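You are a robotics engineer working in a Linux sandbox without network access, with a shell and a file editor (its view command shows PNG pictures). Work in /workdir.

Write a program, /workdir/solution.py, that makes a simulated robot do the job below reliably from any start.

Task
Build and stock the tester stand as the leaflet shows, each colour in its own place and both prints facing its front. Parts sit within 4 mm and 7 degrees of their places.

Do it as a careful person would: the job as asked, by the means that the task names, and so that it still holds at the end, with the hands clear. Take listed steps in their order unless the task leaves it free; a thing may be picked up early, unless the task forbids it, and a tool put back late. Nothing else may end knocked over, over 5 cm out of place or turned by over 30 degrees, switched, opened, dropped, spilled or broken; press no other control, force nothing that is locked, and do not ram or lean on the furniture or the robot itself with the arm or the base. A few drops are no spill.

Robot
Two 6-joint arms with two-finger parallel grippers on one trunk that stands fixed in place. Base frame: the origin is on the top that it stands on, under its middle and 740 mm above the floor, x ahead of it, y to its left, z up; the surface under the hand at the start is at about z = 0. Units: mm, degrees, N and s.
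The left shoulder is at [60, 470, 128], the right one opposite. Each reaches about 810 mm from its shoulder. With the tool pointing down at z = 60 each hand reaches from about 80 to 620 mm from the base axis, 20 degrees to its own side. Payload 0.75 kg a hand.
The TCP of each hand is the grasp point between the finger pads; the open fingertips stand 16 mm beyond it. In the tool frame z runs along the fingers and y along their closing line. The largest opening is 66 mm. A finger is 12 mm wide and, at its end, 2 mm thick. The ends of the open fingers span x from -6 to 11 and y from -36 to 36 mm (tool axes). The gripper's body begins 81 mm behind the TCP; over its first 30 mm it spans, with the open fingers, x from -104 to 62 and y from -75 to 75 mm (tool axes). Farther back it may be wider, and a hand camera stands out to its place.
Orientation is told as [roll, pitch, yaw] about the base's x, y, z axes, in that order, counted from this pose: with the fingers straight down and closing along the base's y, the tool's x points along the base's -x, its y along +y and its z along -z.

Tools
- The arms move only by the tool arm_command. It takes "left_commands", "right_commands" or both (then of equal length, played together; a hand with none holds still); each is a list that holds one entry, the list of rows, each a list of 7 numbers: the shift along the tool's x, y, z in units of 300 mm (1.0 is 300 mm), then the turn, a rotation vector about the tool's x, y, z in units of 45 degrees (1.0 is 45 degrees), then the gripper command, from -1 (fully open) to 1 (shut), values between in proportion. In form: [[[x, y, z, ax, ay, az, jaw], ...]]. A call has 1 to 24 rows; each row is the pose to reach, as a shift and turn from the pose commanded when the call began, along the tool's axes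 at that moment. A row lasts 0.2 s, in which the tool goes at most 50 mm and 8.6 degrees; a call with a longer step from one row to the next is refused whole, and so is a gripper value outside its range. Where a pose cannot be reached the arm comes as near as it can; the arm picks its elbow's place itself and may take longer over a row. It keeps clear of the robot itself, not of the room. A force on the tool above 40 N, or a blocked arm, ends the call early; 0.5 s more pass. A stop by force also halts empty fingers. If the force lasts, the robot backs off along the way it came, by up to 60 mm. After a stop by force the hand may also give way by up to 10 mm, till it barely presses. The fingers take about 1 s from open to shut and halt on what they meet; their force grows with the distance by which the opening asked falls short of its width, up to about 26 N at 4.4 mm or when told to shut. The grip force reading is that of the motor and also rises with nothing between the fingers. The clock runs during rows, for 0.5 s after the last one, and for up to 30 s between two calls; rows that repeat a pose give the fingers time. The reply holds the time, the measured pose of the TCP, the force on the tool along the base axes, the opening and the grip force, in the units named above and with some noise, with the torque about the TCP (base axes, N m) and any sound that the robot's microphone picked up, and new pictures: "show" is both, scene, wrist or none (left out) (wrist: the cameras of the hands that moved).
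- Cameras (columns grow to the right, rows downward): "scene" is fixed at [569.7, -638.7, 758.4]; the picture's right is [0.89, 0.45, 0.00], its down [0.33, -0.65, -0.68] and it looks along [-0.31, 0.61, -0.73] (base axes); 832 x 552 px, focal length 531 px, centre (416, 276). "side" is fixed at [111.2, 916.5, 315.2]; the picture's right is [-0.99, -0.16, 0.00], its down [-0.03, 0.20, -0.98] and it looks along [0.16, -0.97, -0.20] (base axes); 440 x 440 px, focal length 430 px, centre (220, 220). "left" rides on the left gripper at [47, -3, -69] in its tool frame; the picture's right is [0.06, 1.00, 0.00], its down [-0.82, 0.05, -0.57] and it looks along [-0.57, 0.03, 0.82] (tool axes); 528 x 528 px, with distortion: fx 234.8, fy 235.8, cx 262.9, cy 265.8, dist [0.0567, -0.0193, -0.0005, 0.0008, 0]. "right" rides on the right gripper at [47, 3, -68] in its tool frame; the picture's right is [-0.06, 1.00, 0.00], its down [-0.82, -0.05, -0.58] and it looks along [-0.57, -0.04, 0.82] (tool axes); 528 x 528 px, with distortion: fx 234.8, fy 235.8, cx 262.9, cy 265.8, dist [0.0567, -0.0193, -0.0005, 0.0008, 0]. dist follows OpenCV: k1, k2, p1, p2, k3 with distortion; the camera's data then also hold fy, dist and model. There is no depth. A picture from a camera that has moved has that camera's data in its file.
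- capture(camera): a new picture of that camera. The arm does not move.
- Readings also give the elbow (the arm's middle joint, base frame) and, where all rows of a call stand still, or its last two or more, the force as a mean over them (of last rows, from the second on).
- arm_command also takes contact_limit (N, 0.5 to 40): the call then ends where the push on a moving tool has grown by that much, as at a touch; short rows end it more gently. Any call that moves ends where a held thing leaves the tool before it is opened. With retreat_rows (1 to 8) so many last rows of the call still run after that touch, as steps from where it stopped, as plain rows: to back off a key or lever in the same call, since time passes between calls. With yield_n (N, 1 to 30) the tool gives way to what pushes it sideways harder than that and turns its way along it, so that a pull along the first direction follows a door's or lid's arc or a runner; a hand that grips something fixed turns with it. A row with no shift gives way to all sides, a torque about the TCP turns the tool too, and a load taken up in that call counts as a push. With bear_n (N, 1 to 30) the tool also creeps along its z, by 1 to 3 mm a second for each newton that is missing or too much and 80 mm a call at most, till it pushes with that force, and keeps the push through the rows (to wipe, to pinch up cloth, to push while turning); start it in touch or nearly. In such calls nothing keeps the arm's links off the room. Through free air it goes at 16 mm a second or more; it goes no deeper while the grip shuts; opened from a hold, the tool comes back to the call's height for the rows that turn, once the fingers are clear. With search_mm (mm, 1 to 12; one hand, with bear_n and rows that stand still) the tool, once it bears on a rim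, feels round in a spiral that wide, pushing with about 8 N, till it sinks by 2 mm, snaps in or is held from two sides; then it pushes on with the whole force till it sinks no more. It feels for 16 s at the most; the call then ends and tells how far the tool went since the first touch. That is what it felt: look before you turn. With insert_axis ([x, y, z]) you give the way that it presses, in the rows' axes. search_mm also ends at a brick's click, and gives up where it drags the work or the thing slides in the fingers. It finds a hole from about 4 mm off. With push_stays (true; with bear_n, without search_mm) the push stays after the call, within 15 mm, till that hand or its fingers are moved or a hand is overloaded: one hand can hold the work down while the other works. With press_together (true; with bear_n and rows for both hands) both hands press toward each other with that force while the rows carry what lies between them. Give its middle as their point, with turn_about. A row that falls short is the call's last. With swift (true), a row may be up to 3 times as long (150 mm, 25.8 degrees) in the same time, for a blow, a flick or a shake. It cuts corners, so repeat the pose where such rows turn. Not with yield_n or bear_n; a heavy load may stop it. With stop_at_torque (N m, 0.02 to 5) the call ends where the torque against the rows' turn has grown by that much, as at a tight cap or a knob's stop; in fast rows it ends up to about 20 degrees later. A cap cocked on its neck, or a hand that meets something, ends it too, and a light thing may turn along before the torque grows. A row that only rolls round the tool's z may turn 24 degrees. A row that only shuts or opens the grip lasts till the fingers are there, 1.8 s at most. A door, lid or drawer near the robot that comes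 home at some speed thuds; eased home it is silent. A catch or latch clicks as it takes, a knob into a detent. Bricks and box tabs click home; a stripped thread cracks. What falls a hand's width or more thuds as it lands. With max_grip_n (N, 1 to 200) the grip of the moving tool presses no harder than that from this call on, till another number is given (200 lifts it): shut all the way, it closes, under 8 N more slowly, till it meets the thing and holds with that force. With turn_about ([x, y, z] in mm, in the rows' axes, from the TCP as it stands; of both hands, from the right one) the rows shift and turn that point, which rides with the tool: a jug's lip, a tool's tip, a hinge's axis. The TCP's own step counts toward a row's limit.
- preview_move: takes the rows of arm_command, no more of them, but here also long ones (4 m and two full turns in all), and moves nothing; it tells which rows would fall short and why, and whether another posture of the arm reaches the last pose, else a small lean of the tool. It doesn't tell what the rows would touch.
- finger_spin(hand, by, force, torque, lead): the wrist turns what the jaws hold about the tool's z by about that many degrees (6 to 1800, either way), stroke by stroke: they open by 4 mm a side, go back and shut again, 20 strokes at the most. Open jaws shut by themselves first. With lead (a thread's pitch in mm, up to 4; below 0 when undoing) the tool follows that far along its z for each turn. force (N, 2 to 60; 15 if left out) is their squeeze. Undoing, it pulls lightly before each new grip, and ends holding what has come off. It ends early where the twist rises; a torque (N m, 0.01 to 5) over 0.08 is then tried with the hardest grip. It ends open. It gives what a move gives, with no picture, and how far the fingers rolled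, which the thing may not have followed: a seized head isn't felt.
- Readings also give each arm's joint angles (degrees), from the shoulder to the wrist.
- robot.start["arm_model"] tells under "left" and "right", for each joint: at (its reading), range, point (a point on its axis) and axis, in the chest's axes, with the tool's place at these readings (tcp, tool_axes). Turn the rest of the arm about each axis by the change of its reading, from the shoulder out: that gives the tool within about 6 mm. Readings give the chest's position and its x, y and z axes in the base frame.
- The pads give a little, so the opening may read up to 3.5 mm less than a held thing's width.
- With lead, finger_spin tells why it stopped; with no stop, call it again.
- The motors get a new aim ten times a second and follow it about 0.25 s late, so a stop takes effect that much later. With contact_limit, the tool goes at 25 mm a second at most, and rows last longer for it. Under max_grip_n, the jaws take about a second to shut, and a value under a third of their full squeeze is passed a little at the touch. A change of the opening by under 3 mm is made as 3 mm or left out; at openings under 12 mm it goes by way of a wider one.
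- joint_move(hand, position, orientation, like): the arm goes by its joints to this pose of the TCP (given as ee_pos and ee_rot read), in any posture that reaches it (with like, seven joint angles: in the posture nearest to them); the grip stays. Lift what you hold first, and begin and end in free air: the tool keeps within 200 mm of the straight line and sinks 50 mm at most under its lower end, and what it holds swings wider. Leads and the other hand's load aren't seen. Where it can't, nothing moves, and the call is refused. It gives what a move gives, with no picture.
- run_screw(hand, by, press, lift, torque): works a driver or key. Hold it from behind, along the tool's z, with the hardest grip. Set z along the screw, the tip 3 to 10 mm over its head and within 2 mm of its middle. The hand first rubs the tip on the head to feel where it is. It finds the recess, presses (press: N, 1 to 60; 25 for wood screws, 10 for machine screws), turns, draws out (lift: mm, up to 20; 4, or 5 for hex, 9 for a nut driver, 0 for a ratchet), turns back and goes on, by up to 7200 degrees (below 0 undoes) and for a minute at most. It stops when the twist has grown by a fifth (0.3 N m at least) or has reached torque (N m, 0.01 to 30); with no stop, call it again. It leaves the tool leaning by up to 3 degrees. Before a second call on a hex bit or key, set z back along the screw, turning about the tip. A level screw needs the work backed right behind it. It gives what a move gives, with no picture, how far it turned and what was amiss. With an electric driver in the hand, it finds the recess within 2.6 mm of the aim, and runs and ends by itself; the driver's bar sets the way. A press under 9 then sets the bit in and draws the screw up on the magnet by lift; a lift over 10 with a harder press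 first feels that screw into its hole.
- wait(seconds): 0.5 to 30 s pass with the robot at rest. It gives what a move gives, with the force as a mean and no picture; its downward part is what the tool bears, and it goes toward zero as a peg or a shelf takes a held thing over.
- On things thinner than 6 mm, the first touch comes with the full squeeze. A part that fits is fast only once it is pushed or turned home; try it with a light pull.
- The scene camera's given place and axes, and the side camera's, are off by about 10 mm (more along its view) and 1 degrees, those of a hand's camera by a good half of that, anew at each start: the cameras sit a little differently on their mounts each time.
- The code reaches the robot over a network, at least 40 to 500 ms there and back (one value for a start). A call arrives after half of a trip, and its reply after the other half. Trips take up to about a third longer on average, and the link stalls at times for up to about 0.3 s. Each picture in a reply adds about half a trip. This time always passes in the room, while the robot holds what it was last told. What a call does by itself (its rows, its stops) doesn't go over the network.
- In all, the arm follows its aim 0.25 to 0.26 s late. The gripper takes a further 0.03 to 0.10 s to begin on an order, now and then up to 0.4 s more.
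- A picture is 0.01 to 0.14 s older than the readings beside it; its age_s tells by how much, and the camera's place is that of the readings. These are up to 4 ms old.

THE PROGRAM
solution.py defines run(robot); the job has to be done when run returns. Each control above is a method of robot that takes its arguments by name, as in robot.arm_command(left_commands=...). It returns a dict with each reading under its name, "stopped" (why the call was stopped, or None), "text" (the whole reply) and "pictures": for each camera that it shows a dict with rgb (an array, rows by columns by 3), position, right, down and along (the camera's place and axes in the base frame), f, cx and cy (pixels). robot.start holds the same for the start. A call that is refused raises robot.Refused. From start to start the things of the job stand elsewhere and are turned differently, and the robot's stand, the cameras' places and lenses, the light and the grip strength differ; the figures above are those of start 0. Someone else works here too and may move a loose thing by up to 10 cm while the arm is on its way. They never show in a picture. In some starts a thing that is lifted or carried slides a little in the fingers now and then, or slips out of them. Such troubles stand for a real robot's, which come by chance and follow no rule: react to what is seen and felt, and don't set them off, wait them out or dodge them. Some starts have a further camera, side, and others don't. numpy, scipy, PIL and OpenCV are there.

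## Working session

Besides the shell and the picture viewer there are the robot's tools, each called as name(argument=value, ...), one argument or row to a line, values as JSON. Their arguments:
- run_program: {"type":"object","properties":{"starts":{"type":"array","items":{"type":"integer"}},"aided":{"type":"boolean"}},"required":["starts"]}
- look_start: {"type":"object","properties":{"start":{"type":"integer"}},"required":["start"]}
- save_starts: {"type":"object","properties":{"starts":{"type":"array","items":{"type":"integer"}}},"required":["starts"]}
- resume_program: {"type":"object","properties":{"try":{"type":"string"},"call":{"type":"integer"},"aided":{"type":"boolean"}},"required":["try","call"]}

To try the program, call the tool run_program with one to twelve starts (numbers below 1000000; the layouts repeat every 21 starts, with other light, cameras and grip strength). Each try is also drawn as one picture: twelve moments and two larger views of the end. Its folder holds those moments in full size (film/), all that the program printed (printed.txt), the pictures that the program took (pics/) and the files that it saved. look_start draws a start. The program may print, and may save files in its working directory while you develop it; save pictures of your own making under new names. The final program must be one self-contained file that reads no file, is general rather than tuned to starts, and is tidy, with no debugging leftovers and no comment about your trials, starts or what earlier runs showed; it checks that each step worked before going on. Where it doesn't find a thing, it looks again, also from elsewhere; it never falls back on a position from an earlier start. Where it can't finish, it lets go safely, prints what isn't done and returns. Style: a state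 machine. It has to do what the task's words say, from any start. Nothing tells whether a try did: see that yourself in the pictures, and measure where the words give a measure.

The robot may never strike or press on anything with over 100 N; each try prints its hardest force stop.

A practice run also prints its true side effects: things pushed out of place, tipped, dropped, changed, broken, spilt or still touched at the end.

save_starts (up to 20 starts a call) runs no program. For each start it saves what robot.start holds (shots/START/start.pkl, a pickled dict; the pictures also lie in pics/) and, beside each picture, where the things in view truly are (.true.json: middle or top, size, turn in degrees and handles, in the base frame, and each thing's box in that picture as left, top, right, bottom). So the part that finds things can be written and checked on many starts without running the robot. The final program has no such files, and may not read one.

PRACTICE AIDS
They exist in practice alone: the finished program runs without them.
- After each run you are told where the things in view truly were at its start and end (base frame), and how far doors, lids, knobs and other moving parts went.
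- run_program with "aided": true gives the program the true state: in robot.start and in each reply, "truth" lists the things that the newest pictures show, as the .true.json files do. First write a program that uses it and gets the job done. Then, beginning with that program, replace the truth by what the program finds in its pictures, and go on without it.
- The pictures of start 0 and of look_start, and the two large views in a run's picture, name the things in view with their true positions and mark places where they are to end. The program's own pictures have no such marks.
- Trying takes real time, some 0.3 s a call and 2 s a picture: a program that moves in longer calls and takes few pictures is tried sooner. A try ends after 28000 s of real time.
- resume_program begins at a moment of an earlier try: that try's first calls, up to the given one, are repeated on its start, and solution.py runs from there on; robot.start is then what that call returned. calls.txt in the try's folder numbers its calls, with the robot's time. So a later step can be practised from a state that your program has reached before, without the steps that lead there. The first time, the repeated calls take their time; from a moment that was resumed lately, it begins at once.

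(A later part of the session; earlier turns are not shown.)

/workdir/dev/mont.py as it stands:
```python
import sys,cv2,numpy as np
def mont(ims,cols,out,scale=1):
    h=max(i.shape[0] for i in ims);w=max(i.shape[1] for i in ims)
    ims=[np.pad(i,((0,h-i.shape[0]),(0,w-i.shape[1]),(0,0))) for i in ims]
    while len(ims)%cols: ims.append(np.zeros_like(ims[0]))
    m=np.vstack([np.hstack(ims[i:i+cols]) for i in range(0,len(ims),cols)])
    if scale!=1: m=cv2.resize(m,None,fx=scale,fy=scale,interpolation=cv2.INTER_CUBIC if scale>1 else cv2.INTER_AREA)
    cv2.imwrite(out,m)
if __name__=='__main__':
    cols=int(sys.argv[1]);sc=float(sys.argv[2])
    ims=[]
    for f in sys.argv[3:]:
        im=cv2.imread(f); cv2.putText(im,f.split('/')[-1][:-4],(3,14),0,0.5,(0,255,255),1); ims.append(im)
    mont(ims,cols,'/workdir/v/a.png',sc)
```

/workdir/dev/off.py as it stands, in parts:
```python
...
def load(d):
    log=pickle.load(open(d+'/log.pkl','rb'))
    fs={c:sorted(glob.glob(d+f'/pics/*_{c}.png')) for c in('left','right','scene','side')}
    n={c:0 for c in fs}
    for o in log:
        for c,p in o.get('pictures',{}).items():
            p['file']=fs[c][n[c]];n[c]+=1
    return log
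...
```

```bash
cd /workdir; cat dev/src/10_geometry.py dev/src/20_chain.py dev/src/30_arm.py
```

```text
import itertools

import cv2
import numpy as np
from scipy.optimize import least_squares, linear_sum_assignment
from scipy.spatial.transform import Rotation

DEG = np.pi / 180
UP = np.array([0.0, 0.0, 1.0])
TOOL_DOWN = np.diag([-1.0, 1.0, -1.0])


class Setback(Exception):
    """A step did not work out; the state machine decides how to go on."""


# ---------------------------------------------------------------- geometry

def pose(rotation=None, position=(0, 0, 0)):
    result = np.eye(4)
    if rotation is not None:
        result[:3, :3] = rotation
    result[:3, 3] = position
    return result


def shift(x=0.0, y=0.0, z=0.0):
    return pose(None, (x, y, z))


def turn(x=0.0, y=0.0, z=0.0):
    """The pose of a rotation vector in degrees."""
    return twist(np.array([0, 0, 0, x * DEG, y * DEG, z * DEG]))


def twist(vector):
    return pose(cv2.Rodrigues(np.array(vector[3:], float))[0], vector[:3])


def untwist(poses):
    return np.concatenate([poses[..., :3, 3], Rotation.from_matrix(poses[..., :3, :3]).as_rotvec()], -1)


def planar(x, y, yaw=0.0, z=0.0):
    return shift(x, y, z) @ turn(z=yaw)


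def yaw_of(place):
    return np.arctan2(place[1, 0] - place[0, 1], place[0, 0] + place[1, 1]) / DEG


def levelled(place, z=0.0):
    return planar(place[0, 3], place[1, 3], yaw_of(place), z)


def inv(poses):
    return np.linalg.inv(poses)


def apply(place, points):
    return np.asarray(points, float) @ place[:3, :3].T + place[:3, 3]


def norm(vectors):
    return np.linalg.norm(vectors, axis=-1)


def cross_matrix(v):
    return np.array([[0, -v[2], v[1]], [v[2], 0, -v[0]], [-v[1], v[0], 0]])


def adjoint(place):
    """Carries a small twist from the frame of `place` to its parent frame."""
    result = np.kron(np.eye(2), place[:3, :3])
    result[:3, 3:] = cross_matrix(place[:3, 3]) @ place[:3, :3]
    return result


def spread(mm, degrees):
    """A diagonal pose covariance."""
    return np.diag(np.r_[np.broadcast_to(mm, 3), np.broadcast_to(degrees, 3) * DEG] ** 2)


def moved(covariance, place):
    return adjoint(place) @ covariance @ adjoint(place).T


def axis_turns(axis, angles):
    i, j = (axis + 1) % 3, (axis + 2) % 3
    result = np.zeros(np.shape(angles) + (3, 3))
    result[..., axis, axis] = 1
    result[..., i, i] = result[..., j, j] = np.cos(angles)
    result[..., j, i] = np.sin(angles)
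    result[..., i, j] = -np.sin(angles)
    return result


class Solid:
    """A box, or an upright cylinder, given by its centre pose and half sizes."""

    def __init__(self, place, half, is_round=False):
        self.place, self.half, self.is_round = place, np.array(half, float), is_round

    def at(self, place):
        return Solid(place @ self.place, self.half, self.is_round)

    def local(self, points):
        return (points - self.place[:3, 3]) @ self.place[:3, :3]

    def distance(self, points):
        local = self.local(points)
        if self.is_round:
            excess = np.stack([norm(local[..., :2]) - self.half[0], abs(local[..., 2]) - self.half[2]], -1)
        else:
            excess = abs(local) - self.half
        return norm(np.maximum(excess, 0)) + np.minimum(excess.max(-1), 0)

    def hides(self, eye, points, grow=0.0):
        """Which of the points the solid hides from the eye."""
        start = self.local(eye)
        way = self.local(points) - start
        way = np.where(abs(way) < 1e-9, 1e-9, way)
        a, b = (-self.half - grow - start) / way, (self.half + grow - start) / way
        enter, leave = np.minimum(a, b).max(-1), np.maximum(a, b).min(-1)
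        return (enter < leave) & (enter < 1) & (leave > 0)

    def surface(self, step):
        """Points all over the solid's surface."""
        axes = [np.linspace(-h, h, int(np.ceil(2 * h / step)) + 1) for h in self.half]
        points = np.stack(np.meshgrid(*axes), -1).reshape(-1, 3)
        points = points[np.isclose(abs(points), self.half).any(1)]
        if self.is_round:
            points[:, :2] *= np.minimum(1, self.half[0] / (norm(points[:, :2]) + 1e-9))[:, None]
        return apply(self.place, points)


def block(width, depth, bottom, top, x=0.0, y=0.0, is_round=False):
    return Solid(shift(x, y, (bottom + top) / 2), (width / 2, depth / 2, (top - bottom) / 2), is_round)


# ---------------------------------------------------------------- kinematics

class Chain:
    """An arm with a waist, two pitching joints and a spherical wrist. Angles are in radians."""

    JOINTS = [0, 1, 3, 4, 5, 6]
    WRIST_TO_TOOL = np.array([[0.0, 0, 1], [0, 1, 0], [-1, 0, 0]])

    def __init__(self, model, chest):
        points = np.array(model["point"])[self.JOINTS] + chest
        side = np.sign(model["axis"][0][2])
        self.signs = np.array([side, 1, 1, side, 1, side])
        self.limits = np.sort(np.array(model["range"])[self.JOINTS] * self.signs[:, None] * DEG)
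        at = self.angles(model["at"])
        self.shoulder = points[1]
        self.upper = (axis_turns(2, at[0]) @ axis_turns(1, at[1])).T @ (points[2] - points[1]) * [1, 0, 1]
        self.forearm = norm(points[4] - points[2])
        self.hand = norm(np.array(model["tcp"]) + chest - points[4])
        self.reach = norm(self.upper) + self.forearm

    def angles(self, reading):
        return np.array(reading)[self.JOINTS] * self.signs * DEG

    def frames(self, q):
        """The joints' axes, a point on each, and the tool's pose."""
        q = np.asarray(q)
        waist = axis_turns(2, q[..., 0])
        forearm = waist @ axis_turns(1, q[..., 1] + q[..., 2] - np.pi / 2)
        rolled = forearm @ axis_turns(0, q[..., 3])
        hand = rolled @ axis_turns(1, q[..., 4])
        elbow = self.shoulder + waist @ axis_turns(1, q[..., 1]) @ self.upper
        wrist = elbow + forearm[..., 0] * self.forearm
        tool = np.tile(np.eye(4), q.shape[:-1] + (1, 1))
        tool[..., :3, :3] = hand @ axis_turns(0, q[..., 5]) @ self.WRIST_TO_TOOL
        tool[..., :3, 3] = wrist + hand[..., 0] * self.hand
        axes = np.stack([waist[..., 2], waist[..., 1], waist[..., 1], forearm[..., 0], rolled[..., 1], hand[..., 0]], -2)
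        shoulder = np.broadcast_to(self.shoulder, elbow.shape)
        return axes, np.stack([shoulder, shoulder, elbow, wrist, wrist, wrist], -2), tool

    def forward(self, q):
        return self.frames(q)[2]

    def jacobian(self, q, point):
        """How a point that rides with the tool moves, and how the tool turns, with each joint."""
        axes, origins, _ = self.frames(q)
        return np.vstack([np.cross(axes, point - origins).T, axes.T])

    def load(self, q):
        """The torque of the arm's own weight at each joint, in relative units."""
        axes, origins, tool = self.frames(q)
        elbow, wrist = origins[..., 2, :], origins[..., 4, :]
        masses = ((0.3, (self.shoulder + elbow) / 2, 2), (0.3, (elbow + wrist) / 2, 3),
                  (0.4, (wrist + tool[..., :3, 3]) / 2, 5))
        return sum(mass * (np.arange(6) < joints) * (axes * np.cross(centre[..., None, :] - origins, -UP)).sum(-1)
                   for mass, centre, joints in masses) / 300

    def inverse(self, tool):
        """The elbow-up joint angles for tool poses; the arm is stretched toward a pose out of reach."""
        way = tool[..., :3, 3] - tool[..., :3, 2] * self.hand - self.shoulder
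        upper, lean = norm(self.upper), np.arctan2(self.upper[0], self.upper[2])
        distance = np.clip(norm(way), 20, self.reach - 1e-6)
        waist = np.arctan2(way[..., 1], way[..., 0])
        inner = np.arccos(np.clip((upper ** 2 + distance ** 2 - self.forearm ** 2) / (2 * upper * distance), -1, 1))
        shoulder = np.arctan2(norm(way[..., :2]), way[..., 2]) - inner - lean
        elbow = np.arccos((distance ** 2 - upper ** 2 - self.forearm ** 2) / (2 * upper * self.forearm)) + lean
        forearm = axis_turns(2, waist) @ axis_turns(1, shoulder + elbow - np.pi / 2)
        rest = np.swapaxes(forearm, -1, -2) @ tool[..., :3, :3] @ self.WRIST_TO_TOOL.T
        return np.stack([waist, shoulder, elbow, np.arctan2(rest[..., 1, 0], -rest[..., 2, 0]),
                         np.arccos(np.clip(rest[..., 0, 0], -1, 1)), np.arctan2(rest[..., 0, 1], rest[..., 0, 2])], -1)

    def workable(self, q):
        """Whether the angles keep clear of the joints' ends and of the singular postures."""
        low = np.maximum(self.limits[:, 0] + 6 * DEG, np.array([-150, -90, 23, -110, 14, -180]) * DEG)
        high = np.minimum(self.limits[:, 1] - 6 * DEG, np.array([150, 90, 165, 110, 180, 180]) * DEG)
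        return ((q > low) & (q < high)).all(-1)


# ---------------------------------------------------------------- one arm

class Arm:
    """Moves one soft arm. Poses are true ones: the calibration stands between them and the readings."""

    OPEN = 66.0
    FRICTION = np.array([0.15, 0.70, 0.25, 0.12, 0.22, 0.15]) * DEG
    CALIBRATION_SPREAD = np.r_[np.array([1.5, 2, 2, 3, 3, 3]) * DEG, np.array([1, 1, 1, 1]) * DEG,
                               5, 5, 12, np.full(3, 0.6 * DEG)]

    def __init__(self, robot, name):
        self.robot, self.name = robot, name
        start = robot.start
        self.chain = Chain(start["arm_model"][name], np.round(start["chest position"]))
        self.calibration = np.zeros(len(self.CALIBRATION_SPREAD))
        self.nominal_mount = inv(self._read_pose(start)) @ camera_pose(start["pictures"][name])
        self.read(start)
        self.aim = self.q.copy()
        self.bias = np.zeros(6)
        self.opening = self.OPEN
        self.held = None

    def _read_pose(self, reply):
        rotation = Rotation.from_euler("xyz", reply[self.name + "_ee_rot"], degrees=True).as_matrix()
        return pose(rotation @ TOOL_DOWN, reply[self.name + "_ee_pos"])

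    def read(self, reply):
        """Takes over a reply's readings; the joint angles are refined with the finer tool pose."""
        q = self.chain.angles(reply[self.name + "_joint angles"])
        tool, told = self.chain.forward(q), self._read_pose(reply)
        error = np.r_[told[:3, 3] - tool[:3, 3], untwist(told @ inv(tool))[3:]]
        weights = 1 / np.array([0.15] * 3 + [0.04 * DEG] * 3)
        system = np.vstack([self.chain.jacobian(q, tool[:3, 3]) * weights[:, None], np.eye(6) / (0.04 * DEG)])
        self.q = q + np.linalg.lstsq(system, np.r_[error * weights, np.zeros(6)], rcond=None)[0]
        self.reply = reply
        self.gap = reply[self.name + "_finger_gap"]
        self.force = np.array(reply[self.name + "_contact_force"])

    def joint_errors(self, q, calibration=None):
        calibration = self.calibration if calibration is None else calibration
        return calibration[:6] + np.r_[0, calibration[6:10], 0] * self.chain.load(q)

    def mount(self, calibration=None):
        calibration = self.calibration if calibration is None else calibration
        return self.nominal_mount @ twist(calibration[10:])

    def tool(self, q=None, calibration=None):
        q = self.q if q is None else q
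        return self.chain.forward(q + self.joint_errors(q, calibration))

    def joints(self, tool):
        """The readings at which the tool truly has these poses."""
        true = self.chain.inverse(tool)
        return true - self.joint_errors(true - self.joint_errors(true))

    def reaches(self, tool):
        true = self.chain.inverse(tool)
        return self.chain.workable(true) & self.chain.workable(true - self.joint_errors(true))

    def play(self, aims, **options):
        """Sends one row for each set of joint aims. Returns why the arm was stopped, or None."""
        jaw = float(np.clip(1 - 2 * self.opening / self.OPEN, -1, 1))
        for first in range(0, len(aims), 24):
            part = np.array(aims[first:first + 24])
            steps = untwist(inv(self.chain.forward(self.aim)) @ self.chain.forward(part))
            rows = [(step / np.repeat([300, 45 * DEG], 3)).tolist() + [jaw] for step in steps]
            reply = self.robot.arm_command(**{self.name + "_commands": [rows]}, **options)
            self.read(reply)
            self.aim = part[-1]
            if reply["stopped"]:
                self.aim = self.q + self.bias
                return reply["stopped"]
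        return None

    def _rows_between(self, start, end, speed):
        """Joint aims from start to end, no farther apart than a row allows."""
        poses = self.chain.forward(np.linspace(start, end, 9))
        steps = untwist(inv(poses[:-1]) @ poses[1:])
        count = 8 * max(norm(steps[:, :3]).max() / speed, norm(steps[:, 3:]).max() / (7.5 * DEG))
        return list(np.linspace(start, end, int(count) + 2)[1:])

    def follow(self, path, speed=35.0, rest=1, **options):
        """Runs through joint waypoints, leading each joint by its friction."""
        aims, last, heading = [self.aim], self.q, np.zeros(6)
        for waypoint in path:
            heading = np.where(abs(waypoint - last) > 0.05 * DEG, np.sign(waypoint - last), heading)
            aims += self._rows_between(aims[-1], waypoint + self.bias + heading * self.FRICTION, speed)
            last = waypoint
        return self.play(aims[1:] + aims[-1:] * rest, **options)

    def learn_bias(self, before, rate=0.7):
        """After a move in free air, learns how far the aims lead the joints apart from the friction."""
        travel = self.q - before
        lead = self.aim - self.q
        moved_joints = abs(travel) > 0.12 * DEG
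        self.bias += moved_joints * rate * (lead - np.sign(travel) * self.FRICTION - self.bias)
        self.bias = np.clip(self.bias, lead - 1.3 * self.FRICTION, lead + 1.3 * self.FRICTION)

    def error(self, goal, point):
        """How far a point of the tool frame, and the tool's turn, are from the goal."""
        tool = self.tool()
        return np.r_[apply(goal, point) - apply(tool, point), untwist(goal @ inv(tool))[3:]]

    def settle(self, goal, point=(0, 0, 0), across=0.5, height=1.5, angle=0.5, rounds=12):
        """Nudges the joints till the point and the tool's turn are within the tolerances of the goal."""
        tolerance = np.array([across, across, height] + [angle * DEG] * 3)
        for _ in range(rounds):
            error = self.error(goal, point) / tolerance
            if max(norm(error[:2]), abs(error[2]), norm(error[3:])) < 1:
                return True
            system = self.chain.jacobian(self.q + self.joint_errors(self.q), apply(self.tool(), point))
            step = sparse_step(system / tolerance[:, None], error, self.FRICTION)
            lead = self.aim - self.q - self.bias
            pushing = np.sign(step) * np.maximum(self.FRICTION, lead * np.sign(step))
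            resting = np.clip(lead, -0.6 * self.FRICTION, 0.6 * self.FRICTION)
            before = self.q
            aim = self.q + self.bias + np.where(step == 0, resting, step + pushing)
            if self.play(self._rows_between(self.aim, aim, 15.0) + [aim]):
                raise Setback("the %s arm met something" % self.name)
            self.learn_bias(before)
        return False

    def set_opening(self, opening, rows=5):
        self.opening = opening
        self.play([self.aim] * rows)

    def look(self):
        """Lets the arm come to rest and takes a picture with its camera."""
        self.play([self.aim] * 3, show="wrist")
        return View(self.reply["pictures"][self.name], self)


def sparse_step(system, error, effort):
    """The joint step that best removes the error while it moves as few sticky joints as it can."""
    best, least = None, np.inf
    for chosen in itertools.product((False, True), repeat=6):
        chosen = np.array(chosen)
        if chosen.any():
            step = np.zeros(6)
            step[chosen] = np.linalg.lstsq(system[:, chosen], error, rcond=None)[0]
            scatter = (system[:, chosen] * (0.2 * effort[chosen] + 0.02 * DEG)) ** 2
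            cost = ((system @ step - error) ** 2).sum() + 0.3 * scatter.sum()
            if cost < least:
                best, least = step, cost
    return best
```

```bash
cd /workdir; cat dev/src/40_view.py dev/src/50_parts.py dev/src/60_find.py dev/off.py
```

```text
# ---------------------------------------------------------------- pictures

FINGER_HULL = np.array([[6, 0, 16], [-6, 0, 16], [6, 2.5, 16], [-6, 2.5, 16], [10, 0, -55], [-10, 0, -55],
                        [24, 22, -30], [36, 45, -45], [36, 45, -55]], float)


def camera_pose(picture):
    left, _, right = np.linalg.svd(np.array([picture["right"], picture["down"], picture["along"]]).T)
    return pose(left @ right, picture["position"])


class View:
    """A hand camera's picture with the readings that belong to it."""

    def __init__(self, picture, arm):
        self.arm, self.q, self.gap = arm, arm.q, arm.gap
        self.image = cv2.GaussianBlur(picture["rgb"].astype(np.float32), (0, 0), 0.8)
        self.focal = np.array([picture["f"], picture.get("fy", picture["f"])])
        self.centre = np.array([picture["cx"], picture["cy"]])
        self.distortion = picture.get("dist", np.zeros(5))
        self.mask_fingers()

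    @property
    def camera(self):
        return self.arm.tool(self.q) @ self.arm.mount()

    def mask_fingers(self, margin=4):
        mask = np.zeros(self.image.shape[:2], np.uint8)
        for side in (-1, 1):
            points = apply(inv(self.arm.mount()), (FINGER_HULL + [0, self.gap / 2, 0]) * [1, side, 1])
            cv2.fillConvexPoly(mask, cv2.convexHull(self.project(points, 30).round().astype(np.int32)), 1)
        self.usable = 1 - cv2.dilate(mask, np.ones((2 * margin + 1,) * 2, np.uint8))

    def project(self, points, widest=2.6):
        """Pixels of points in the camera's frame."""
        flat = points[..., :2] / np.maximum(points[..., 2:], 1e-3)
        flat = flat * np.minimum(1, widest / (norm(flat)[..., None] + 1e-9))
        x, y = flat[..., 0], flat[..., 1]
        k1, k2, p1, p2, k3 = self.distortion
        r = np.minimum(x * x + y * y, 2.8)
        gain = 1 + r * (k1 + r * (k2 + r * k3))
        bent = np.stack([x * gain + 2 * p1 * x * y + p2 * (r + 2 * x * x),
                         y * gain + p1 * (r + 2 * y * y) + 2 * p2 * x * y], -1)
        return bent * self.focal + self.centre

    def sample(self, pixels):
        """The colours at these pixels, and whether they are in the picture and clear of the fingers."""
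        flat = pixels.reshape(-1, 2).astype(np.float32)
        grid = np.concatenate([flat, np.zeros((-len(flat) % 256, 2), np.float32)]).reshape(-1, 256, 2)
        colours = cv2.remap(self.image, grid, None, cv2.INTER_LINEAR, borderMode=cv2.BORDER_REPLICATE)
        valid = cv2.remap(self.usable, grid, None, cv2.INTER_NEAREST)
        return (colours.reshape(-1, 3)[:len(flat)].reshape(pixels.shape[:-1] + (3,)),
                valid.reshape(-1)[:len(flat)].reshape(pixels.shape[:-1]) > 0)

    def colours_at(self, points):
        """The colours at points of the base frame."""
        return self.sample(self.project(apply(inv(self.camera), points)))


# ---------------------------------------------------------------- edge models
# An edge sample is a row: point, tangent, the way into the surface, colour contrast, weight.

WHITE, RED, DARK, ANY = (0.0, 0.2, 0.8), (0.7, -0.7, 0.0), (-0.4, -0.4, -0.2), (0.0, 0.0, 0.0)


def line_edge(start, end, inward, contrast, weight=1.0, step=4.0, margin=2.0):
    start, end = np.array(start, float), np.array(end, float)
    length = norm(end - start)
    tangent = (end - start) / length
    margin = min(margin, length / 3)
    along = np.linspace(margin, length - margin, max(3, int(length / step)))[:, None]
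    return np.hstack([start + along * tangent, np.tile(np.r_[tangent, inward, contrast, weight], (len(along), 1))])


def rim_edges(x, y, width, depth, z, contrast, weight=1.0, is_hole=True):
    """The rim of a level rectangle."""
    corners = [(-1, -1), (1, -1), (1, 1), (-1, 1)]
    points = [(x + a * width / 2, y + b * depth / 2, z) for a, b in corners]
    outward = np.array([(0, -1, 0), (1, 0, 0), (0, 1, 0), (-1, 0, 0)]) * (1 if is_hole else -1)
    return np.vstack([line_edge(points[i], points[(i + 1) % 4], outward[i], contrast, weight) for i in range(4)])


def circle_edges(x, y, radius, z, contrast, weight=1.0, is_hole=True, count=32):
    angles = np.arange(count) * 2 * np.pi / count
    radial = np.stack([np.cos(angles), np.sin(angles), 0 * angles], 1)
    return np.hstack([[x, y, z] + radius * radial, np.cross(UP, radial), radial * (1 if is_hole else -1),
                      np.tile(np.r_[contrast, weight], (count, 1))])


def box_edges(solid, eye, contrast, bevel=0.0, creases=0.0, step=4.0):
    """The outline of a box as the eye sees it, and with a weight of their own the edges inside it."""
    local, half, edges = solid.local(eye), solid.half - bevel, []
    for axis in range(3):
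        first, second = (axis + 1) % 3, (axis + 2) % 3
        for a, b in itertools.product((-1, 1), repeat=2):
            normals = np.eye(3)[[first, second]] * [[a], [b]]
            facing = normals @ local > half[[first, second]]
            if not facing.any() or (facing.all() and not creases):
                continue
            middle, along = normals.sum(0) * half, np.eye(3)[axis]
            if facing.all():
                outward = normals.sum(0) / np.sqrt(2)
                style = (normals[0] - normals[1], ANY, creases)
            else:
                outward = np.cross(along, local - middle)
                outward *= np.sign(outward @ normals.sum(0)) / norm(outward)
                style = (-outward, contrast, 1.0)
            middle = middle + bevel * outward
            edges.append(line_edge(middle - along * half[axis], middle + along * half[axis], *style, step=step))
    return placed_edges(np.vstack(edges), solid.place)


def placed_edges(edges, place):
    result = edges.copy()
    result[:, :3] = apply(place, edges[:, :3])
    for column in (3, 6):
        result[:, column:column + 3] = edges[:, column:column + 3] @ place[:3, :3].T
    return result


def wall_slant(edges, eye):
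    """For rim edges: how far the wall under them is turned toward the eye, as a tangent."""
    sight = eye - edges[:, :3]
    return -(sight * edges[:, 6:9]).sum(1) / sight[:, 2]


class Match:
    """A model's pose that fits a picture, how sure it is, and the share of its edges that were found."""

    def __init__(self, place, covariance, support, count):
        self.place, self.covariance, self.support, self.count = place, covariance, support, count


def project_edges(view, relative, edges):
    """Where the edge samples lie in the picture, and their normals there."""
    pixels = view.project(apply(relative, edges[:, :3]))
    along = view.project(apply(relative, edges[:, :3] + edges[:, 3:6] * 0.5)) - pixels
    inward = view.project(apply(relative, edges[:, :3] + edges[:, 6:9] * 0.5)) - pixels
    normals = along[:, ::-1] * [-1, 1] / (norm(along)[:, None] + 1e-9)
    return pixels, normals * np.where((normals * inward).sum(1) < 0, -1, 1)[:, None]


def edge_strength(steps, contrast):
    """How much colour steps look like the expected contrast; without one, any step counts."""
    return np.where(contrast.any(-1), (steps * contrast).sum(-1), norm(steps) * 0.6)


def search_edges(view, pixels, normals, contrast, reach):
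    """The offset and the strength of the best edge along each normal, and whether it was in view."""
    stride = 0.5 if reach < 8 else 1.0
    offsets = np.arange(-reach - 1.5, reach + 1.51, stride)
    colours, valid = view.sample(pixels[:, None] + offsets[:, None] * normals[:, None])
    strength = edge_strength(colours[:, 2:] - colours[:, :-2], contrast[:, None]) / (2 * stride)
    strength = np.where(valid[:, 2:] & valid[:, :-2], strength, 0)
    offsets = offsets[2:-2]
    before, middle, after = strength[:, :-2], strength[:, 1:-1], strength[:, 2:]
    peaks = (middle >= before) & (middle > after) & (middle > 0) & valid[:, :-4] & valid[:, 4:]
    best = np.argmax(peaks * np.sqrt(abs(middle)) * np.exp(-0.5 * (offsets / reach) ** 2), 1)
    a, b, c, is_peak = (values[np.arange(len(best)), best] for values in (before, middle, after, peaks))
    fine = np.clip((a - c) / (2 * (a - 2 * b + c) - 1e-9), -1, 1)
    centre = len(offsets) // 2 + 2
    return offsets[best] + fine * stride, b * is_peak, valid[:, centre - 3:centre + 4].all(1)


def visible_edges(model, camera, place, occluders):
    edges = model(apply(inv(place), camera[:3, 3]))
    points = apply(place, edges[:, :3])
    hidden = apply(inv(camera), points)[:, 2] < 20
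    for solid in occluders:
        hidden |= solid.hides(camera[:3, 3], points, 2.0)
    return edges[~hidden]


def match_edges(view, camera, model, guess, covariance, reaches=(6, 4, 3, 2, 2), occluders=(), start=None):
    """Fits the model's pose to the edges in the view; the covariance, in the model's frame, holds it to the guess."""
    place = guess if start is None else start
    prior, to_camera = inv(covariance), inv(camera)
    information, support, count = prior, 0.0, 0
    for reach in reaches:
        edges = visible_edges(model, camera, place, occluders)
        if len(edges) < 6:
            return Match(place, covariance, 0.0, 0)
        pixels, normals = project_edges(view, to_camera @ place, edges)
        offsets, strength, in_view = search_edges(view, pixels, normals, edges[:, 9:12], reach)
        targets = pixels + offsets[:, None] * normals
        trust = edges[:, 12] * in_view * np.clip((strength - 1.2) / 3, 0, 1) / 0.8 ** 2
        for _ in range(4):
            relative = to_camera @ place
            points = apply(relative, edges[:, :3])
            pixels = view.project(points)
            pulls = np.stack([((view.project(points + 0.01 * axis) - pixels) * normals).sum(1) / 0.01
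                              for axis in relative[:3, :3].T], 1)
            system = np.hstack([pulls, np.cross(edges[:, :3], pulls)])
            misses = ((targets - pixels) * normals).sum(1)
            weights = trust / (1 + (misses / max(0.5, reach / 5)) ** 2) / max(1, reach / 4)
            information = prior + system.T @ (system * weights[:, None])
            pull = system.T @ (weights * misses) - prior @ untwist(inv(guess) @ place)
            place = place @ twist(np.linalg.solve(information, pull))
        count = int(in_view.sum())
        found = in_view & (strength > 2) & (abs(misses) < 1.2)
        support = (edges[:, 12] * found).sum() / max((edges[:, 12] * in_view).sum(), 1e-9)
    return Match(place, inv(information), support, count)


# ---------------------------------------------------------------- the kit
# Plinth frame: origin under its middle, x along the lipstick row, -y toward its front.

PLINTH_TOP = 22.0
ROW_Y, HEADER_Y, STRIP_Y, POT_Y, PANEL_X = 18.0, 64.0, -68.0, -38.0, 104.0
LIPSTICK_X = dict(zip(("beige", "pink", "orange", "red", "purple", "brown"), np.arange(6) * 31 - 77.5))
POT_X = dict(green=-68.0, yellow=0.0, blue=68.0)

PLINTH_RIM = rim_edges(0, 0, 232, 154, PLINTH_TOP, WHITE, is_hole=False)
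PLINTH_SLOTS = np.vstack([rim_edges(0, y, 171, 4.6, PLINTH_TOP - 1.3, WHITE) for y in (HEADER_Y, STRIP_Y)]
                         + [rim_edges(x, ROW_Y, 6.6, 56.8, PLINTH_TOP - 1.3, WHITE) for x in (-PANEL_X, PANEL_X)])
PLINTH_POCKETS = np.vstack([rim_edges(x, ROW_Y, 21.8, 21.8, PLINTH_TOP - 1.3, WHITE, 0.3) for x in LIPSTICK_X.values()]
                           + [circle_edges(x, POT_Y, 20.8, PLINTH_TOP - 1.3, WHITE, 0.3) for x in POT_X.values()])


def plinth_outline(eye):
    edges = box_edges(block(232, 154, 0, PLINTH_TOP), eye, (-0.5, 0, 0.8))
    return edges[edges[:, 5] == 0]


def plinth_edges(eye):
    rim = PLINTH_RIM.copy()
    rim[wall_slant(rim, eye) > 0, 12] = 0.3
    holes = np.vstack([PLINTH_SLOTS, PLINTH_POCKETS])
    slant = wall_slant(holes, eye)
    return np.vstack([rim, holes[(slant > -0.9) & (slant < np.where(holes[:, 12] < 1, 0.25, 0.7))]])


# ---------------------------------------------------------------- finding things

def ground_grid(x_range, y_range, z, cell):
    x, y = np.meshgrid(np.arange(*x_range, cell), np.arange(*y_range, cell))
    return np.stack([x, y, np.full(x.shape, float(z))], -1)


def table_colour(view):
    """The colour of the wooden top in this view."""
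    colours, valid = view.colours_at(ground_grid((0, 560), (-520, 420), 0, 8))
    red, green, blue = np.moveaxis(colours + 1, -1, 0)
    wooden = valid & (red > 1.05 * green) & (green > 1.15 * blue) & (red < 1.6 * green) & (green > 40)
    return np.median(colours[wooden], 0) if wooden.sum() > 20 else np.array([185.0, 145.0, 100.0])


def best_placements(evidence, grid, inside, yaws, count):
    """Slides a shape over a map of evidence for and against it; `inside` weighs points of the shape's frame."""
    cell = grid[0, 1, 0] - grid[0, 0, 0]
    reach = int(160 / cell) * cell
    around = ground_grid((-reach, reach + 1), (-reach, reach + 1), 0, cell)
    scores = np.array([cv2.filter2D(evidence.astype(np.float32), -1, inside(apply(turn(z=-yaw), around)).astype(np.float32),
                                    borderType=cv2.BORDER_CONSTANT) for yaw in yaws])
    found = []
    for _ in range(count):
        k, row, column = np.unravel_index(scores.argmax(), scores.shape)
        found.append(planar(*grid[row, column, :2], yaws[k]))
        near = abs((yaws - yaws[k] + 90) % 180 - 90) < 25
        scores[near[:, None, None] & (norm(grid - grid[row, column]) < 35)] = -np.inf
    return found


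def rectangle(width, depth, border):
    def inside(points):
        excess = np.maximum(abs(points[..., 0]) - width / 2, abs(points[..., 1]) - depth / 2)
        return np.where(excess < 0, 1.0, np.where(excess < border, -1.0, 0.0))
    return inside


def leeway(view, place, mm, degrees, slack):
    """The covariance of a thing that stands on the table, seen by a camera whose own pose is a little off."""
    return spread((mm, mm, 0.01), (0.01, 0.01, degrees)) + moved(spread(*slack), inv(place) @ view.camera)


def find_plinth(view, slack, occluders=()):
    """Searches the whole view for the plinth."""
    grid = ground_grid((20, 560), (-280, 320), PLINTH_TOP, 4)
    colours, valid = view.colours_at(grid)
    ratio = (colours + 2) / table_colour(view)
    evidence = np.clip(np.minimum(np.log(ratio[..., 2] / ratio[..., 0]) - 0.25, ratio[..., 1] - 0.7) * 8, -1, 1) * valid
    matches = []
    for guess in best_placements(evidence, grid, rectangle(232, 154, 20), np.arange(0, 180, 5), 3):
        covariance = leeway(view, guess, 15, 6, slack)
        rough = match_edges(view, view.camera, plinth_outline, guess, covariance, (20, 14, 9, 6), occluders).place
        for flip in (turn(), turn(z=180)):
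            matches.append(match_edges(view, view.camera, plinth_edges, guess @ flip, moved(covariance, flip),
                                       (10, 7, 5, 3, 2, 2), occluders, start=rough @ flip))
    best = max(matches, key=lambda match: match.support * min(match.count, 250))
    return best if best.support > 0.6 and best.count > 130 else None


def calibrate(arms, sightings, plinth):
    """Finds the arms' joint errors, their cameras' mounts and the plinth's place from views of the plinth.

    A sighting is a view, the plinth's pose in its camera's frame and the covariance of that pose.
    Returns the plinth's place and how badly each sighting fits, in standard deviations.
    """
    size = len(Arm.CALIBRATION_SPREAD)
    groups = []
    for index, arm in enumerate(arms):
        own = [k for k, sighting in enumerate(sightings) if sighting[0].arm is arm]
        if own:
            seen = np.array([sightings[k][1] for k in own])
            noise = [sightings[k][2] + moved(spread(0.25, 0.05), inv(sightings[k][1])) for k in own]
            groups.append((index, own, np.array([sightings[k][0].q for k in own]), seen, inv(np.linalg.cholesky(noise))))

    def misses(unknowns):
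        result = np.zeros((len(sightings), 6))
        for index, own, q, seen, whiten in groups:
            calibration = unknowns[index * size:(index + 1) * size] * Arm.CALIBRATION_SPREAD
            cameras = arms[index].tool(q, calibration) @ arms[index].mount(calibration)
            result[own] = (whiten @ untwist(inv(cameras @ seen) @ planar(*unknowns[-3:]))[..., None])[..., 0]
        return result

    def residuals(unknowns):
        result = misses(unknowns)
        return np.r_[(result / (1 + (result ** 2).mean(1, keepdims=True) / 4) ** 0.25).ravel(), unknowns[:-3]]

    first = np.r_[np.concatenate([arm.calibration / Arm.CALIBRATION_SPREAD for arm in arms]), plinth[:2, 3], yaw_of(plinth)]
    unknowns = least_squares(residuals, first, method="lm").x
    for index, arm in enumerate(arms):
        arm.calibration = unknowns[index * size:(index + 1) * size] * Arm.CALIBRATION_SPREAD
    return planar(*unknowns[-3:]), norm(misses(unknowns)) / np.sqrt(6)

import sys,pickle,glob,json,time,types
sys.path.insert(0,'/workdir/dev')
exec(''.join(open(f).read() for f in sorted(glob.glob('/workdir/dev/src/*.py'))))
from mont import mont
np.set_printoptions(suppress=True,linewidth=220,precision=2)
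def load(d):
    log=pickle.load(open(d+'/log.pkl','rb'))
    fs={c:sorted(glob.glob(d+f'/pics/*_{c}.png')) for c in('left','right','scene','side')}
    n={c:0 for c in fs}
    for o in log:
        for c,p in o.get('pictures',{}).items():
            p['file']=fs[c][n[c]];n[c]+=1
    return log
def mkarms(start): 
    r=types.SimpleNamespace(start=start);return [Arm(r,'left'),Arm(r,'right')]
def mkview(o,arm):
    p=dict(o['pictures'][arm.name])
    if 'rgb' not in p: p['rgb']=cv2.imread(p['file'])[:,:,::-1]
    arm.read(o);v=View(p,arm);v.file=p.get('file','');v.rgb=p['rgb'];return v
def draw(v,items=(),scale=1,gain=1.0,mask=False):
    im=cv2.convertScaleAbs(np.ascontiguousarray(v.rgb[:,:,::-1]),alpha=gain)
    if mask: im[cv2.morphologyEx(v.usable,cv2.MORPH_GRADIENT,np.ones((2,2),'u1'))>0]=(255,255,0)
    im=cv2.resize(im,None,fx=scale,fy=scale,interpolation=cv2.INTER_CUBIC)
    for model,place,*rest in items:
        cam=rest[0] if rest else v.camera
        e=model(apply(inv(place),cam[:3,3]))
        for u in v.project(apply(inv(cam)@place,e[:,:3])):
            u=((u+.5)*scale-.5).round().astype(int)
            if 0<=u[0]<im.shape[1] and 0<=u[1]<im.shape[0]: im[u[1]:u[1]+1+(scale>1),u[0]:u[0]+1+(scale>1)]=(0,255,0)
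    cv2.putText(im,getattr(v,'file','')[-13:-4],(3,14),0,0.5,(0,255,255),1)
    return im
def tw(T): return untwist(T)/np.repeat([1,DEG],3)
```

View /workdir/start0/pics/000_scene.png

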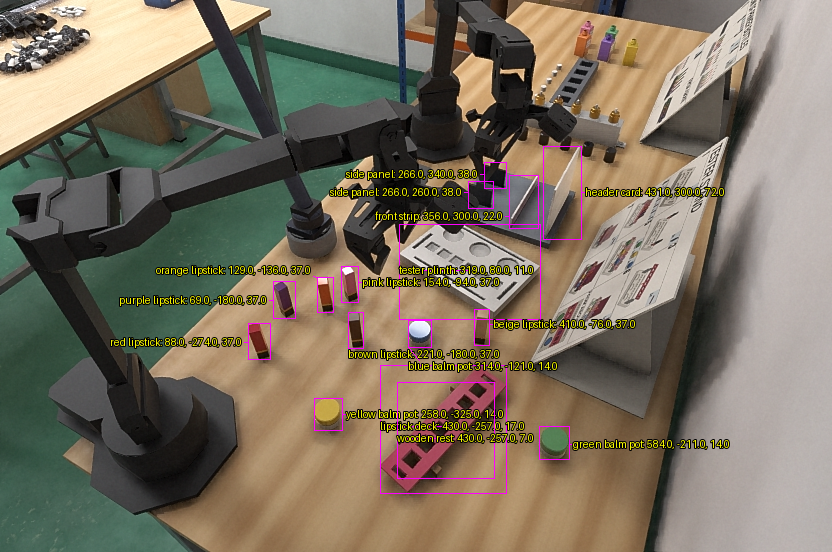

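```bash
cd /workdir; cat dev/exp_head.py dev/exp2.py dev/exp4.py dev/t_cal.py dev/mont.py; cat shots/0/pics/000_scene.true.json | head -c 3500; ls runs/004_start13/pics | head -80
```

```text
import pickle
LOG=[]
def keep(o,**kw):
    d={k:v for k,v in o.items() if k not in('pictures','text')}
    d['pictures']={c:{a:b for a,b in p.items() if a!='rgb'} for c,p in o.get('pictures',{}).items()}
    d.update(kw);LOG.append(d)
def save(): pickle.dump(LOG,open('log.pkl','wb'))
class A:
    def __init__(s,robot,h):
        s.r=robot;s.h=h;s.p=np.array(robot.start[h+'_ee_pos']);s.R=rpy2R(robot.start[h+'_ee_rot']);s.j=-1;s.k=Kin(robot.start,h)
        s.q=s.k.at.copy()
    def go(s,p,R,show='none',hold=3,v=30,tag=None,**kw):
        p=np.array(p,float)
        dp=s.R.T@(p-s.p); rv=Rot.from_matrix(s.R.T@R).as_rotvec(degrees=True)
        n=int(max(np.linalg.norm(dp)/v,np.linalg.norm(rv)/8,0))+1
        if n+hold>24:
            s.go((p+s.p)/2,s.R@rod(np.radians(rv/2)),hold=0,v=v,tag=tag,**kw); return s.go(p,R,show,hold,v,tag,**kw)
        rows=[list(dp*min(1,(i+1)/n)/300)+list(rv*min(1,(i+1)/n)/45)+[s.j] for i in range(n+hold)]
        o=s.r.arm_command(**{s.h+'_commands':[rows]},show=show,**kw)
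        s.p=p;s.R=R;s.q=s.k.ik(T_(R,p),np.array(o[s.h+'_joint angles'])[IDX])
        keep(o,hand=s.h,cmd=T_(R,p),qc=s.q.copy(),jaw=s.j,tag=tag)
        if o['stopped']: print(o['text'])
        return o
    def goq(s,q,**kw):
        T=s.k.fk(q); return s.go(T[:3,3],T[:3,:3],**kw)
def run(robot):
    keep(robot.start,hand=None,tag='start')
    L=A(robot,'left');R=A(robot,'right')
    rng=np.random.default_rng(1)
    tr={t['name']:t for t in robot.start['truth']};pl=tr['tester plinth']['centre']
    for X,Y,sg in((L,R,1),(R,L,-1)):
        Y.go([280,-sg*350,280],rpy2R([0,0,0]))
        X.go([300,sg*150,280],rpy2R([0,-55,0]))
        for j in(-1,-0.4,0.2,0.8,1,-1):
            X.j=j;X.go(X.p,X.R,show='wrist',hold=8,tag='fing')
        X.go([300,sg*100,200],rpy2R([0,0,0]))
        n=0
        while n<12:
            rpy=[rng.uniform(-20,20),rng.uniform(-15,25),rng.uniform(-120,120)]
            Rm=rpy2R(rpy);z=rng.uniform(110,220)
            al=Rm@np.array([-0.57,0,0.82])*0.6-Rm@np.array([-0.82,0,-0.57])*0.25
            cam=np.array([pl[0],pl[1],22])-al/-al[2]*(z+68-22)
            p=cam-Rm@[47,0,-68]+rng.normal(0,15,3)
            w=p-Rm[:,2]*200-[60,sg*470,128]
            if np.linalg.norm(w)>585 or p[0]>440 or p[0]<170 or p[2]<110 or (p[1]>110 and p[2]<160): continue
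            n+=1
            X.go(p,Rm,show='wrist',tag='cal')
        X.go([300,sg*100,220],rpy2R([0,0,0]))
    R.go([260,-200,250],rpy2R([0,0,90]));R.go([260,-130,250],rpy2R([0,-75,90]))
    for j in (-1,1):
      L.j=j
      for yaw in (0,-30,-60,-90,-120,-150,30,60):
        L.go([260,130,200],rpy2R([0,0,yaw]),hold=5);R.go(R.p,R.R,show='wrist',tag='hull',hold=0);keep(robot.capture(camera='right'),tag='hull',hand='right')
        if j==1 and yaw==-90: break
    L.j=-1
    R.go([260,-200,250],rpy2R([0,0,90]));R.go([280,-350,280],rpy2R([0,0,0]))
    L.go([260,130,200],rpy2R([0,0,0]))
    for p,r in [([313,9,55],[0,0,0]),([380,80,55],[0,0,0]),([330,100,50],[0,10,-90]),([260,200,200],[0,0,0]),([260,300,230],[0,0,0]),([330,300,200],[0,0,0]),([262,270,110],[0,-10,-90]),([262,300,110],[0,0,0]),([340,260,130],[0,0,-90]),([300,300,250],[0,0,0])]:
        L.go(p,rpy2R(r),show='wrist',tag='part')
    for p,r in [([470,-200,170],[0,0,0]),([480,-260,70],[0,0,0]),([468,-270,60],[0,0,-90]),([468,-270,130],[0,0,0]),([391,-243,105],[0,0,30]),([391,-243,105],[0,-25,30]),([325,-412,130],[0,0,0]),([325,-412,60],[0,-25,0])]:
        R.go(p,rpy2R(r),show='wrist',tag='part')
    save()
def run(robot):
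    np.set_printoptions(precision=2,suppress=True,linewidth=250)
    a=Arm(robot,'left');D=pose(TOOL_DOWN)
    b=a.q;a.follow([a.joints(shift(280,50,160)@D)]);a.learn_bias(b)
    for j in (0,1,2,3,4):
        base=a.aim.copy();q0=a.q.copy();out=[]
        st=0.1 if j==1 else 0.05
        for k in list(range(1,25))+list(range(23,-1,-1)):
            aim=base.copy();aim[j]+=k*st*DEG
            a.play([aim]);out.append((a.q-q0)[j]/DEG)
        print(j,'up',(np.array(out[:24])*100).round().astype(int));print('  down',(np.array(out[24:])*100).round().astype(int))
    b=a.q;a.follow([a.joints(shift(300,30,140)@D)],rest=0)
    q0=a.q
    for i in range(4):
        a.read(robot.wait(seconds=0.5));print('creep',(a.q-q0)/DEG)
    rng=np.random.default_rng(0)
    for mode in(0,1,2):
      E=[]
      for i in range(8):
        aim=a.joints(shift(280,50,160)@D)+rng.normal(0,1,6)*DEG
        amp=np.array([.4,1.2,.6,.4,.6,.4])*DEG
        if mode==0: rows=[aim]*3
        if mode==1: rows=[aim+amp*(-1)**k*(1-k/10) for k in range(11)]
        if mode==2: rows=[aim+amp*2*(-1)**k*(1-k/20) for k in range(21)]
        a.play([aim]+rows);E.append((aim-a.q)/DEG)
      print('dither',mode,np.mean(E,0),np.std(E,0))
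from off import *
out={}
for d in ('runs/005_start13','runs/005_start17','runs/006_start34'):
    log=load(d);arms=mkarms(log[0]);S=[];t=time.time();nf=0
    tr=[t for t in log[0]['truth'] if t['name']=='tester plinth'][0];W=planar(*tr['centre'][:2],tr['yaw'])
    for o in log:
        for a in arms:
            if o['tag'] in('cal','start') and a.name in o['pictures']:
                v=mkview(o,a);v.mask_fingers(14);m=find_plinth(v,(12,4))
                if m is None: nf+=1;continue
                if abs(tw(inv(W)@m.place)[5])>20: print('wrong',v.file,m.support,m.count);continue
                S.append((v,inv(v.camera)@m.place,m.covariance,m.support))
    print(d,len(S),'not found',nf,'t',time.time()-t,'support',np.percentile([s[3] for s in S],[0,10,50,90]))
    t=time.time();P,ms=calibrate(arms,S,levelled(S[0][0].camera@S[0][1]))
    print('  plinth err',tw(inv(W)@P),'miss',np.percentile(ms,[50,90,100]),time.time()-t)
    for a in arms:
        c=a.calibration;print('  ',a.name,'off',c[:6]/DEG,'sag',c[6:10]/DEG,'mount',c[10:13],c[13:]/DEG)
        E=np.array([tw(inv(P)@v.camera@T) for v,T,_,_ in S if v.arm is a]);print('      resid sd',E.std(0),len(E))
    out[d]=[a.calibration for a in arms],P
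pickle.dump(out,open('/tmp/cals.pkl','wb'))
import sys,cv2,numpy as np
def mont(ims,cols,out,scale=1):
    h=max(i.shape[0] for i in ims);w=max(i.shape[1] for i in ims)
    ims=[np.pad(i,((0,h-i.shape[0]),(0,w-i.shape[1]),(0,0))) for i in ims]
    while len(ims)%cols: ims.append(np.zeros_like(ims[0]))
    m=np.vstack([np.hstack(ims[i:i+cols]) for i in range(0,len(ims),cols)])
    if scale!=1: m=cv2.resize(m,None,fx=scale,fy=scale,interpolation=cv2.INTER_CUBIC if scale>1 else cv2.INTER_AREA)
    cv2.imwrite(out,m)
if __name__=='__main__':
    cols=int(sys.argv[1]);sc=float(sys.argv[2])
    ims=[]
    for f in sys.argv[3:]:
        im=cv2.imread(f); cv2.putText(im,f.split('/')[-1][:-4],(3,14),0,0.5,(0,255,255),1); ims.append(im)
    mont(ims,cols,'/workdir/v/a.png',sc)
{"time_s": 0.0, "things": [{"name": "tester plinth", "centre": [319.0, 80.0, 11.0], "size": [232.0, 154.0, 22.0], "yaw": 166.0, "tilt": 0, "foot_top_z": [0.0, 22.0], "box": [399, 224, 540, 319]}, {"name": "side panel", "centre": [266.0, 340.0, 38.0], "size": [6.0, 56.0, 68.0], "yaw": -90.0, "tilt": 0, "foot_top_z": [4.0, 72.0], "box": [484, 162, 506, 188]}, {"name": "side panel", "centre": [266.0, 260.0, 38.0], "size": [6.0, 56.0, 68.0], "yaw": -90.0, "tilt": 0, "foot_top_z": [4.0, 72.0], "box": [468, 181, 493, 208]}, {"name": "header card", "centre": [431.0, 300.0, 72.0], "size": [170.0, 4.0, 135.0], "yaw": -90.0, "tilt": 0, "foot_top_z": [4.0, 139.0], "box": [543, 146, 581, 239]}, {"name": "front strip", "centre": [356.0, 300.0, 22.0], "size": [170.0, 4.0, 36.0], "yaw": -90.0, "tilt": 0, "foot_top_z": [4.0, 40.0], "box": [509, 175, 538, 228]}, {"name": "lipstick deck", "centre": [430.0, -257.0, 17.0], "size": [232.0, 56.0, 6.0], "yaw": -105.0, "tilt": 0, "foot_top_z": [14.0, 20.0], "box": [380, 365, 506, 493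]}, {"name": "beige lipstick", "centre": [410.0, -76.0, 37.0], "size": [19.0, 19.0, 74.0], "yaw": 106.0, "tilt": 0, "foot_top_z": [0.0, 74.0], "box": [474, 309, 489, 345]}, {"name": "pink lipstick", "centre": [154.0, -94.0, 37.0], "size": [19.0, 19.0, 74.0], "yaw": -122.0, "tilt": 0, "foot_top_z": [0.0, 74.0], "box": [341, 266, 358, 302]}, {"name": "orange lipstick", "centre": [129.0, -136.0, 37.0], "size": [19.0, 19.0, 74.0], "yaw": -53.0, "tilt": 0, "foot_top_z": [0.0, 74.0], "box": [317, 277, 333, 312]}, {"name": "red lipstick", "centre": [88.0, -274.0, 37.0], "size": [19.0, 19.0, 74.0], "yaw": -135.0, "tilt": 0, "foot_top_z": [0.0, 74.0], "box": [248, 323, 270, 359]}, {"name": "purple lipstick", "centre": [69.0, -180.0, 37.0], "size": [19.0, 19.0, 74.0], "yaw": -110.0, "tilt": 0, "foot_top_z": [0.0, 74.0], "box": [273, 281, 295, 318]}, {"name": "brown lipstick", "centre": [221.0, -180.0, 37.0], "size": [19.0, 19.0, 74.0], "yaw": 126.0, "tilt": 0, "foot_top_z": [0.0, 74.0], "box": [348, 312, 363, 348]}, {"name": "green balm pot", "centre": [584.0, -211.0, 14.0], "size": [40.0, 40.0, 28.0], "yaw": -85.0, "tilt": 0, "foot_top_z": [0.0, 28.0], "box": [539, 426, 569, 459]}, {"name": "yellow balm pot", "centre": [258.0, -325.0, 14.0], "size": [40.0, 40.0, 28.0], "yaw": 178.0, "tilt": 0, "foot_top_z": [0.0, 28.0], "box": [314, 398, 342, 430]}, {"name": "blue balm pot", "centre": [314.0, -121.0, 14.0], "size": [40.0, 40.0, 28.0], "yaw": -85.0, "tilt": 0, "foot_top_z": [0.0, 28.0], "box": [408, 320, 431, 347]}, {"name": "wooden rest", "centre": [430.0, -257.0, 7.0], "size": [136.0, 80.0, 14.0], "yaw": -105.0, "tilt": 0, "foot_top_z": [0.0, 14.0], "box": [397, 382, 494, 478]}]}000_left.json
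000_left.png
000_right.json
000_right.png
000_scene.json
000_scene.png
000_side.json
000_side.png
002_left.json
002_left.png
003_left.json
003_left.png
005_left.json
005_left.png
006_left.json
006_left.png
007_left.json
007_left.png
009_left.json
009_left.png
010_left.json
010_left.png
011_left.json
011_left.png
013_left.json
013_left.png
014_left.json
014_left.png
015_left.json
015_left.png
017_left.json
017_left.png
018_left.json
018_left.png
020_left.json
020_left.png
021_right.json
021_right.png
023_right.json
023_right.png
024_right.json
024_right.png
025_right.json
025_right.png
026_right.json
026_right.png
028_right.json
028_right.png
029_right.json
029_right.png
030_right.json
030_right.png
```

```bash
cd /workdir; cat > /tmp/a.py <<'E'
import sys; sys.path.insert(0,'/workdir/dev')
from off import *
log=load('runs/005_start17')
fs=[(o['hand'],o['pictures'][o['hand']]['file'],o[o['hand']+'_finger_gap']) for o in log if o['tag']=='fing' and o['pictures']]
print(fs)
ims=[cv2.convertScaleAbs(cv2.imread(f),alpha=1.6) for h,f,g in fs[:5]]+[cv2.convertScaleAbs(cv2.imread(fs[7][1]),alpha=1.6)]
mont(ims,3,'v/a.png',1)
E
python3 /tmp/a.py; python3 dev/mont.py 4 0.75 runs/004_start13/pics/0{02,03,05,06,07,09,10,11,13,14,15,17}_left.png; cp v/a.png v/b.png; python3 /tmp/a.py
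```

```text
[('left', 'runs/005_start17/pics/004_left.png', 66.1), ('left', 'runs/005_start17/pics/005_left.png', 46.1), ('left', 'runs/005_start17/pics/007_left.png', 26.1), ('left', 'runs/005_start17/pics/008_left.png', 6.1), ('left', 'runs/005_start17/pics/010_left.png', 0.0), ('left', 'runs/005_start17/pics/011_left.png', 66.1), ('right', 'runs/005_start17/pics/206_right.png', 66.1), ('right', 'runs/005_start17/pics/207_right.png', 46.1), ('right', 'runs/005_start17/pics/208_right.png', 26.1), ('right', 'runs/005_start17/pics/209_right.png', 6.1), ('right', 'runs/005_start17/pics/210_right.png', 0.0), ('right', 'runs/005_start17/pics/212_right.png', 66.1)]
[('left', 'runs/005_start17/pics/004_left.png', 66.1), ('left', 'runs/005_start17/pics/005_left.png', 46.1), ('left', 'runs/005_start17/pics/007_left.png', 26.1), ('left', 'runs/005_start17/pics/008_left.png', 6.1), ('left', 'runs/005_start17/pics/010_left.png', 0.0), ('left', 'runs/005_start17/pics/011_left.png', 66.1), ('right', 'runs/005_start17/pics/206_right.png', 66.1), ('right', 'runs/005_start17/pics/207_right.png', 46.1), ('right', 'runs/005_start17/pics/208_right.png', 26.1), ('right', 'runs/005_start17/pics/209_right.png', 6.1), ('right', 'runs/005_start17/pics/210_right.png', 0.0), ('right', 'runs/005_start17/pics/212_right.png', 66.1)]
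```

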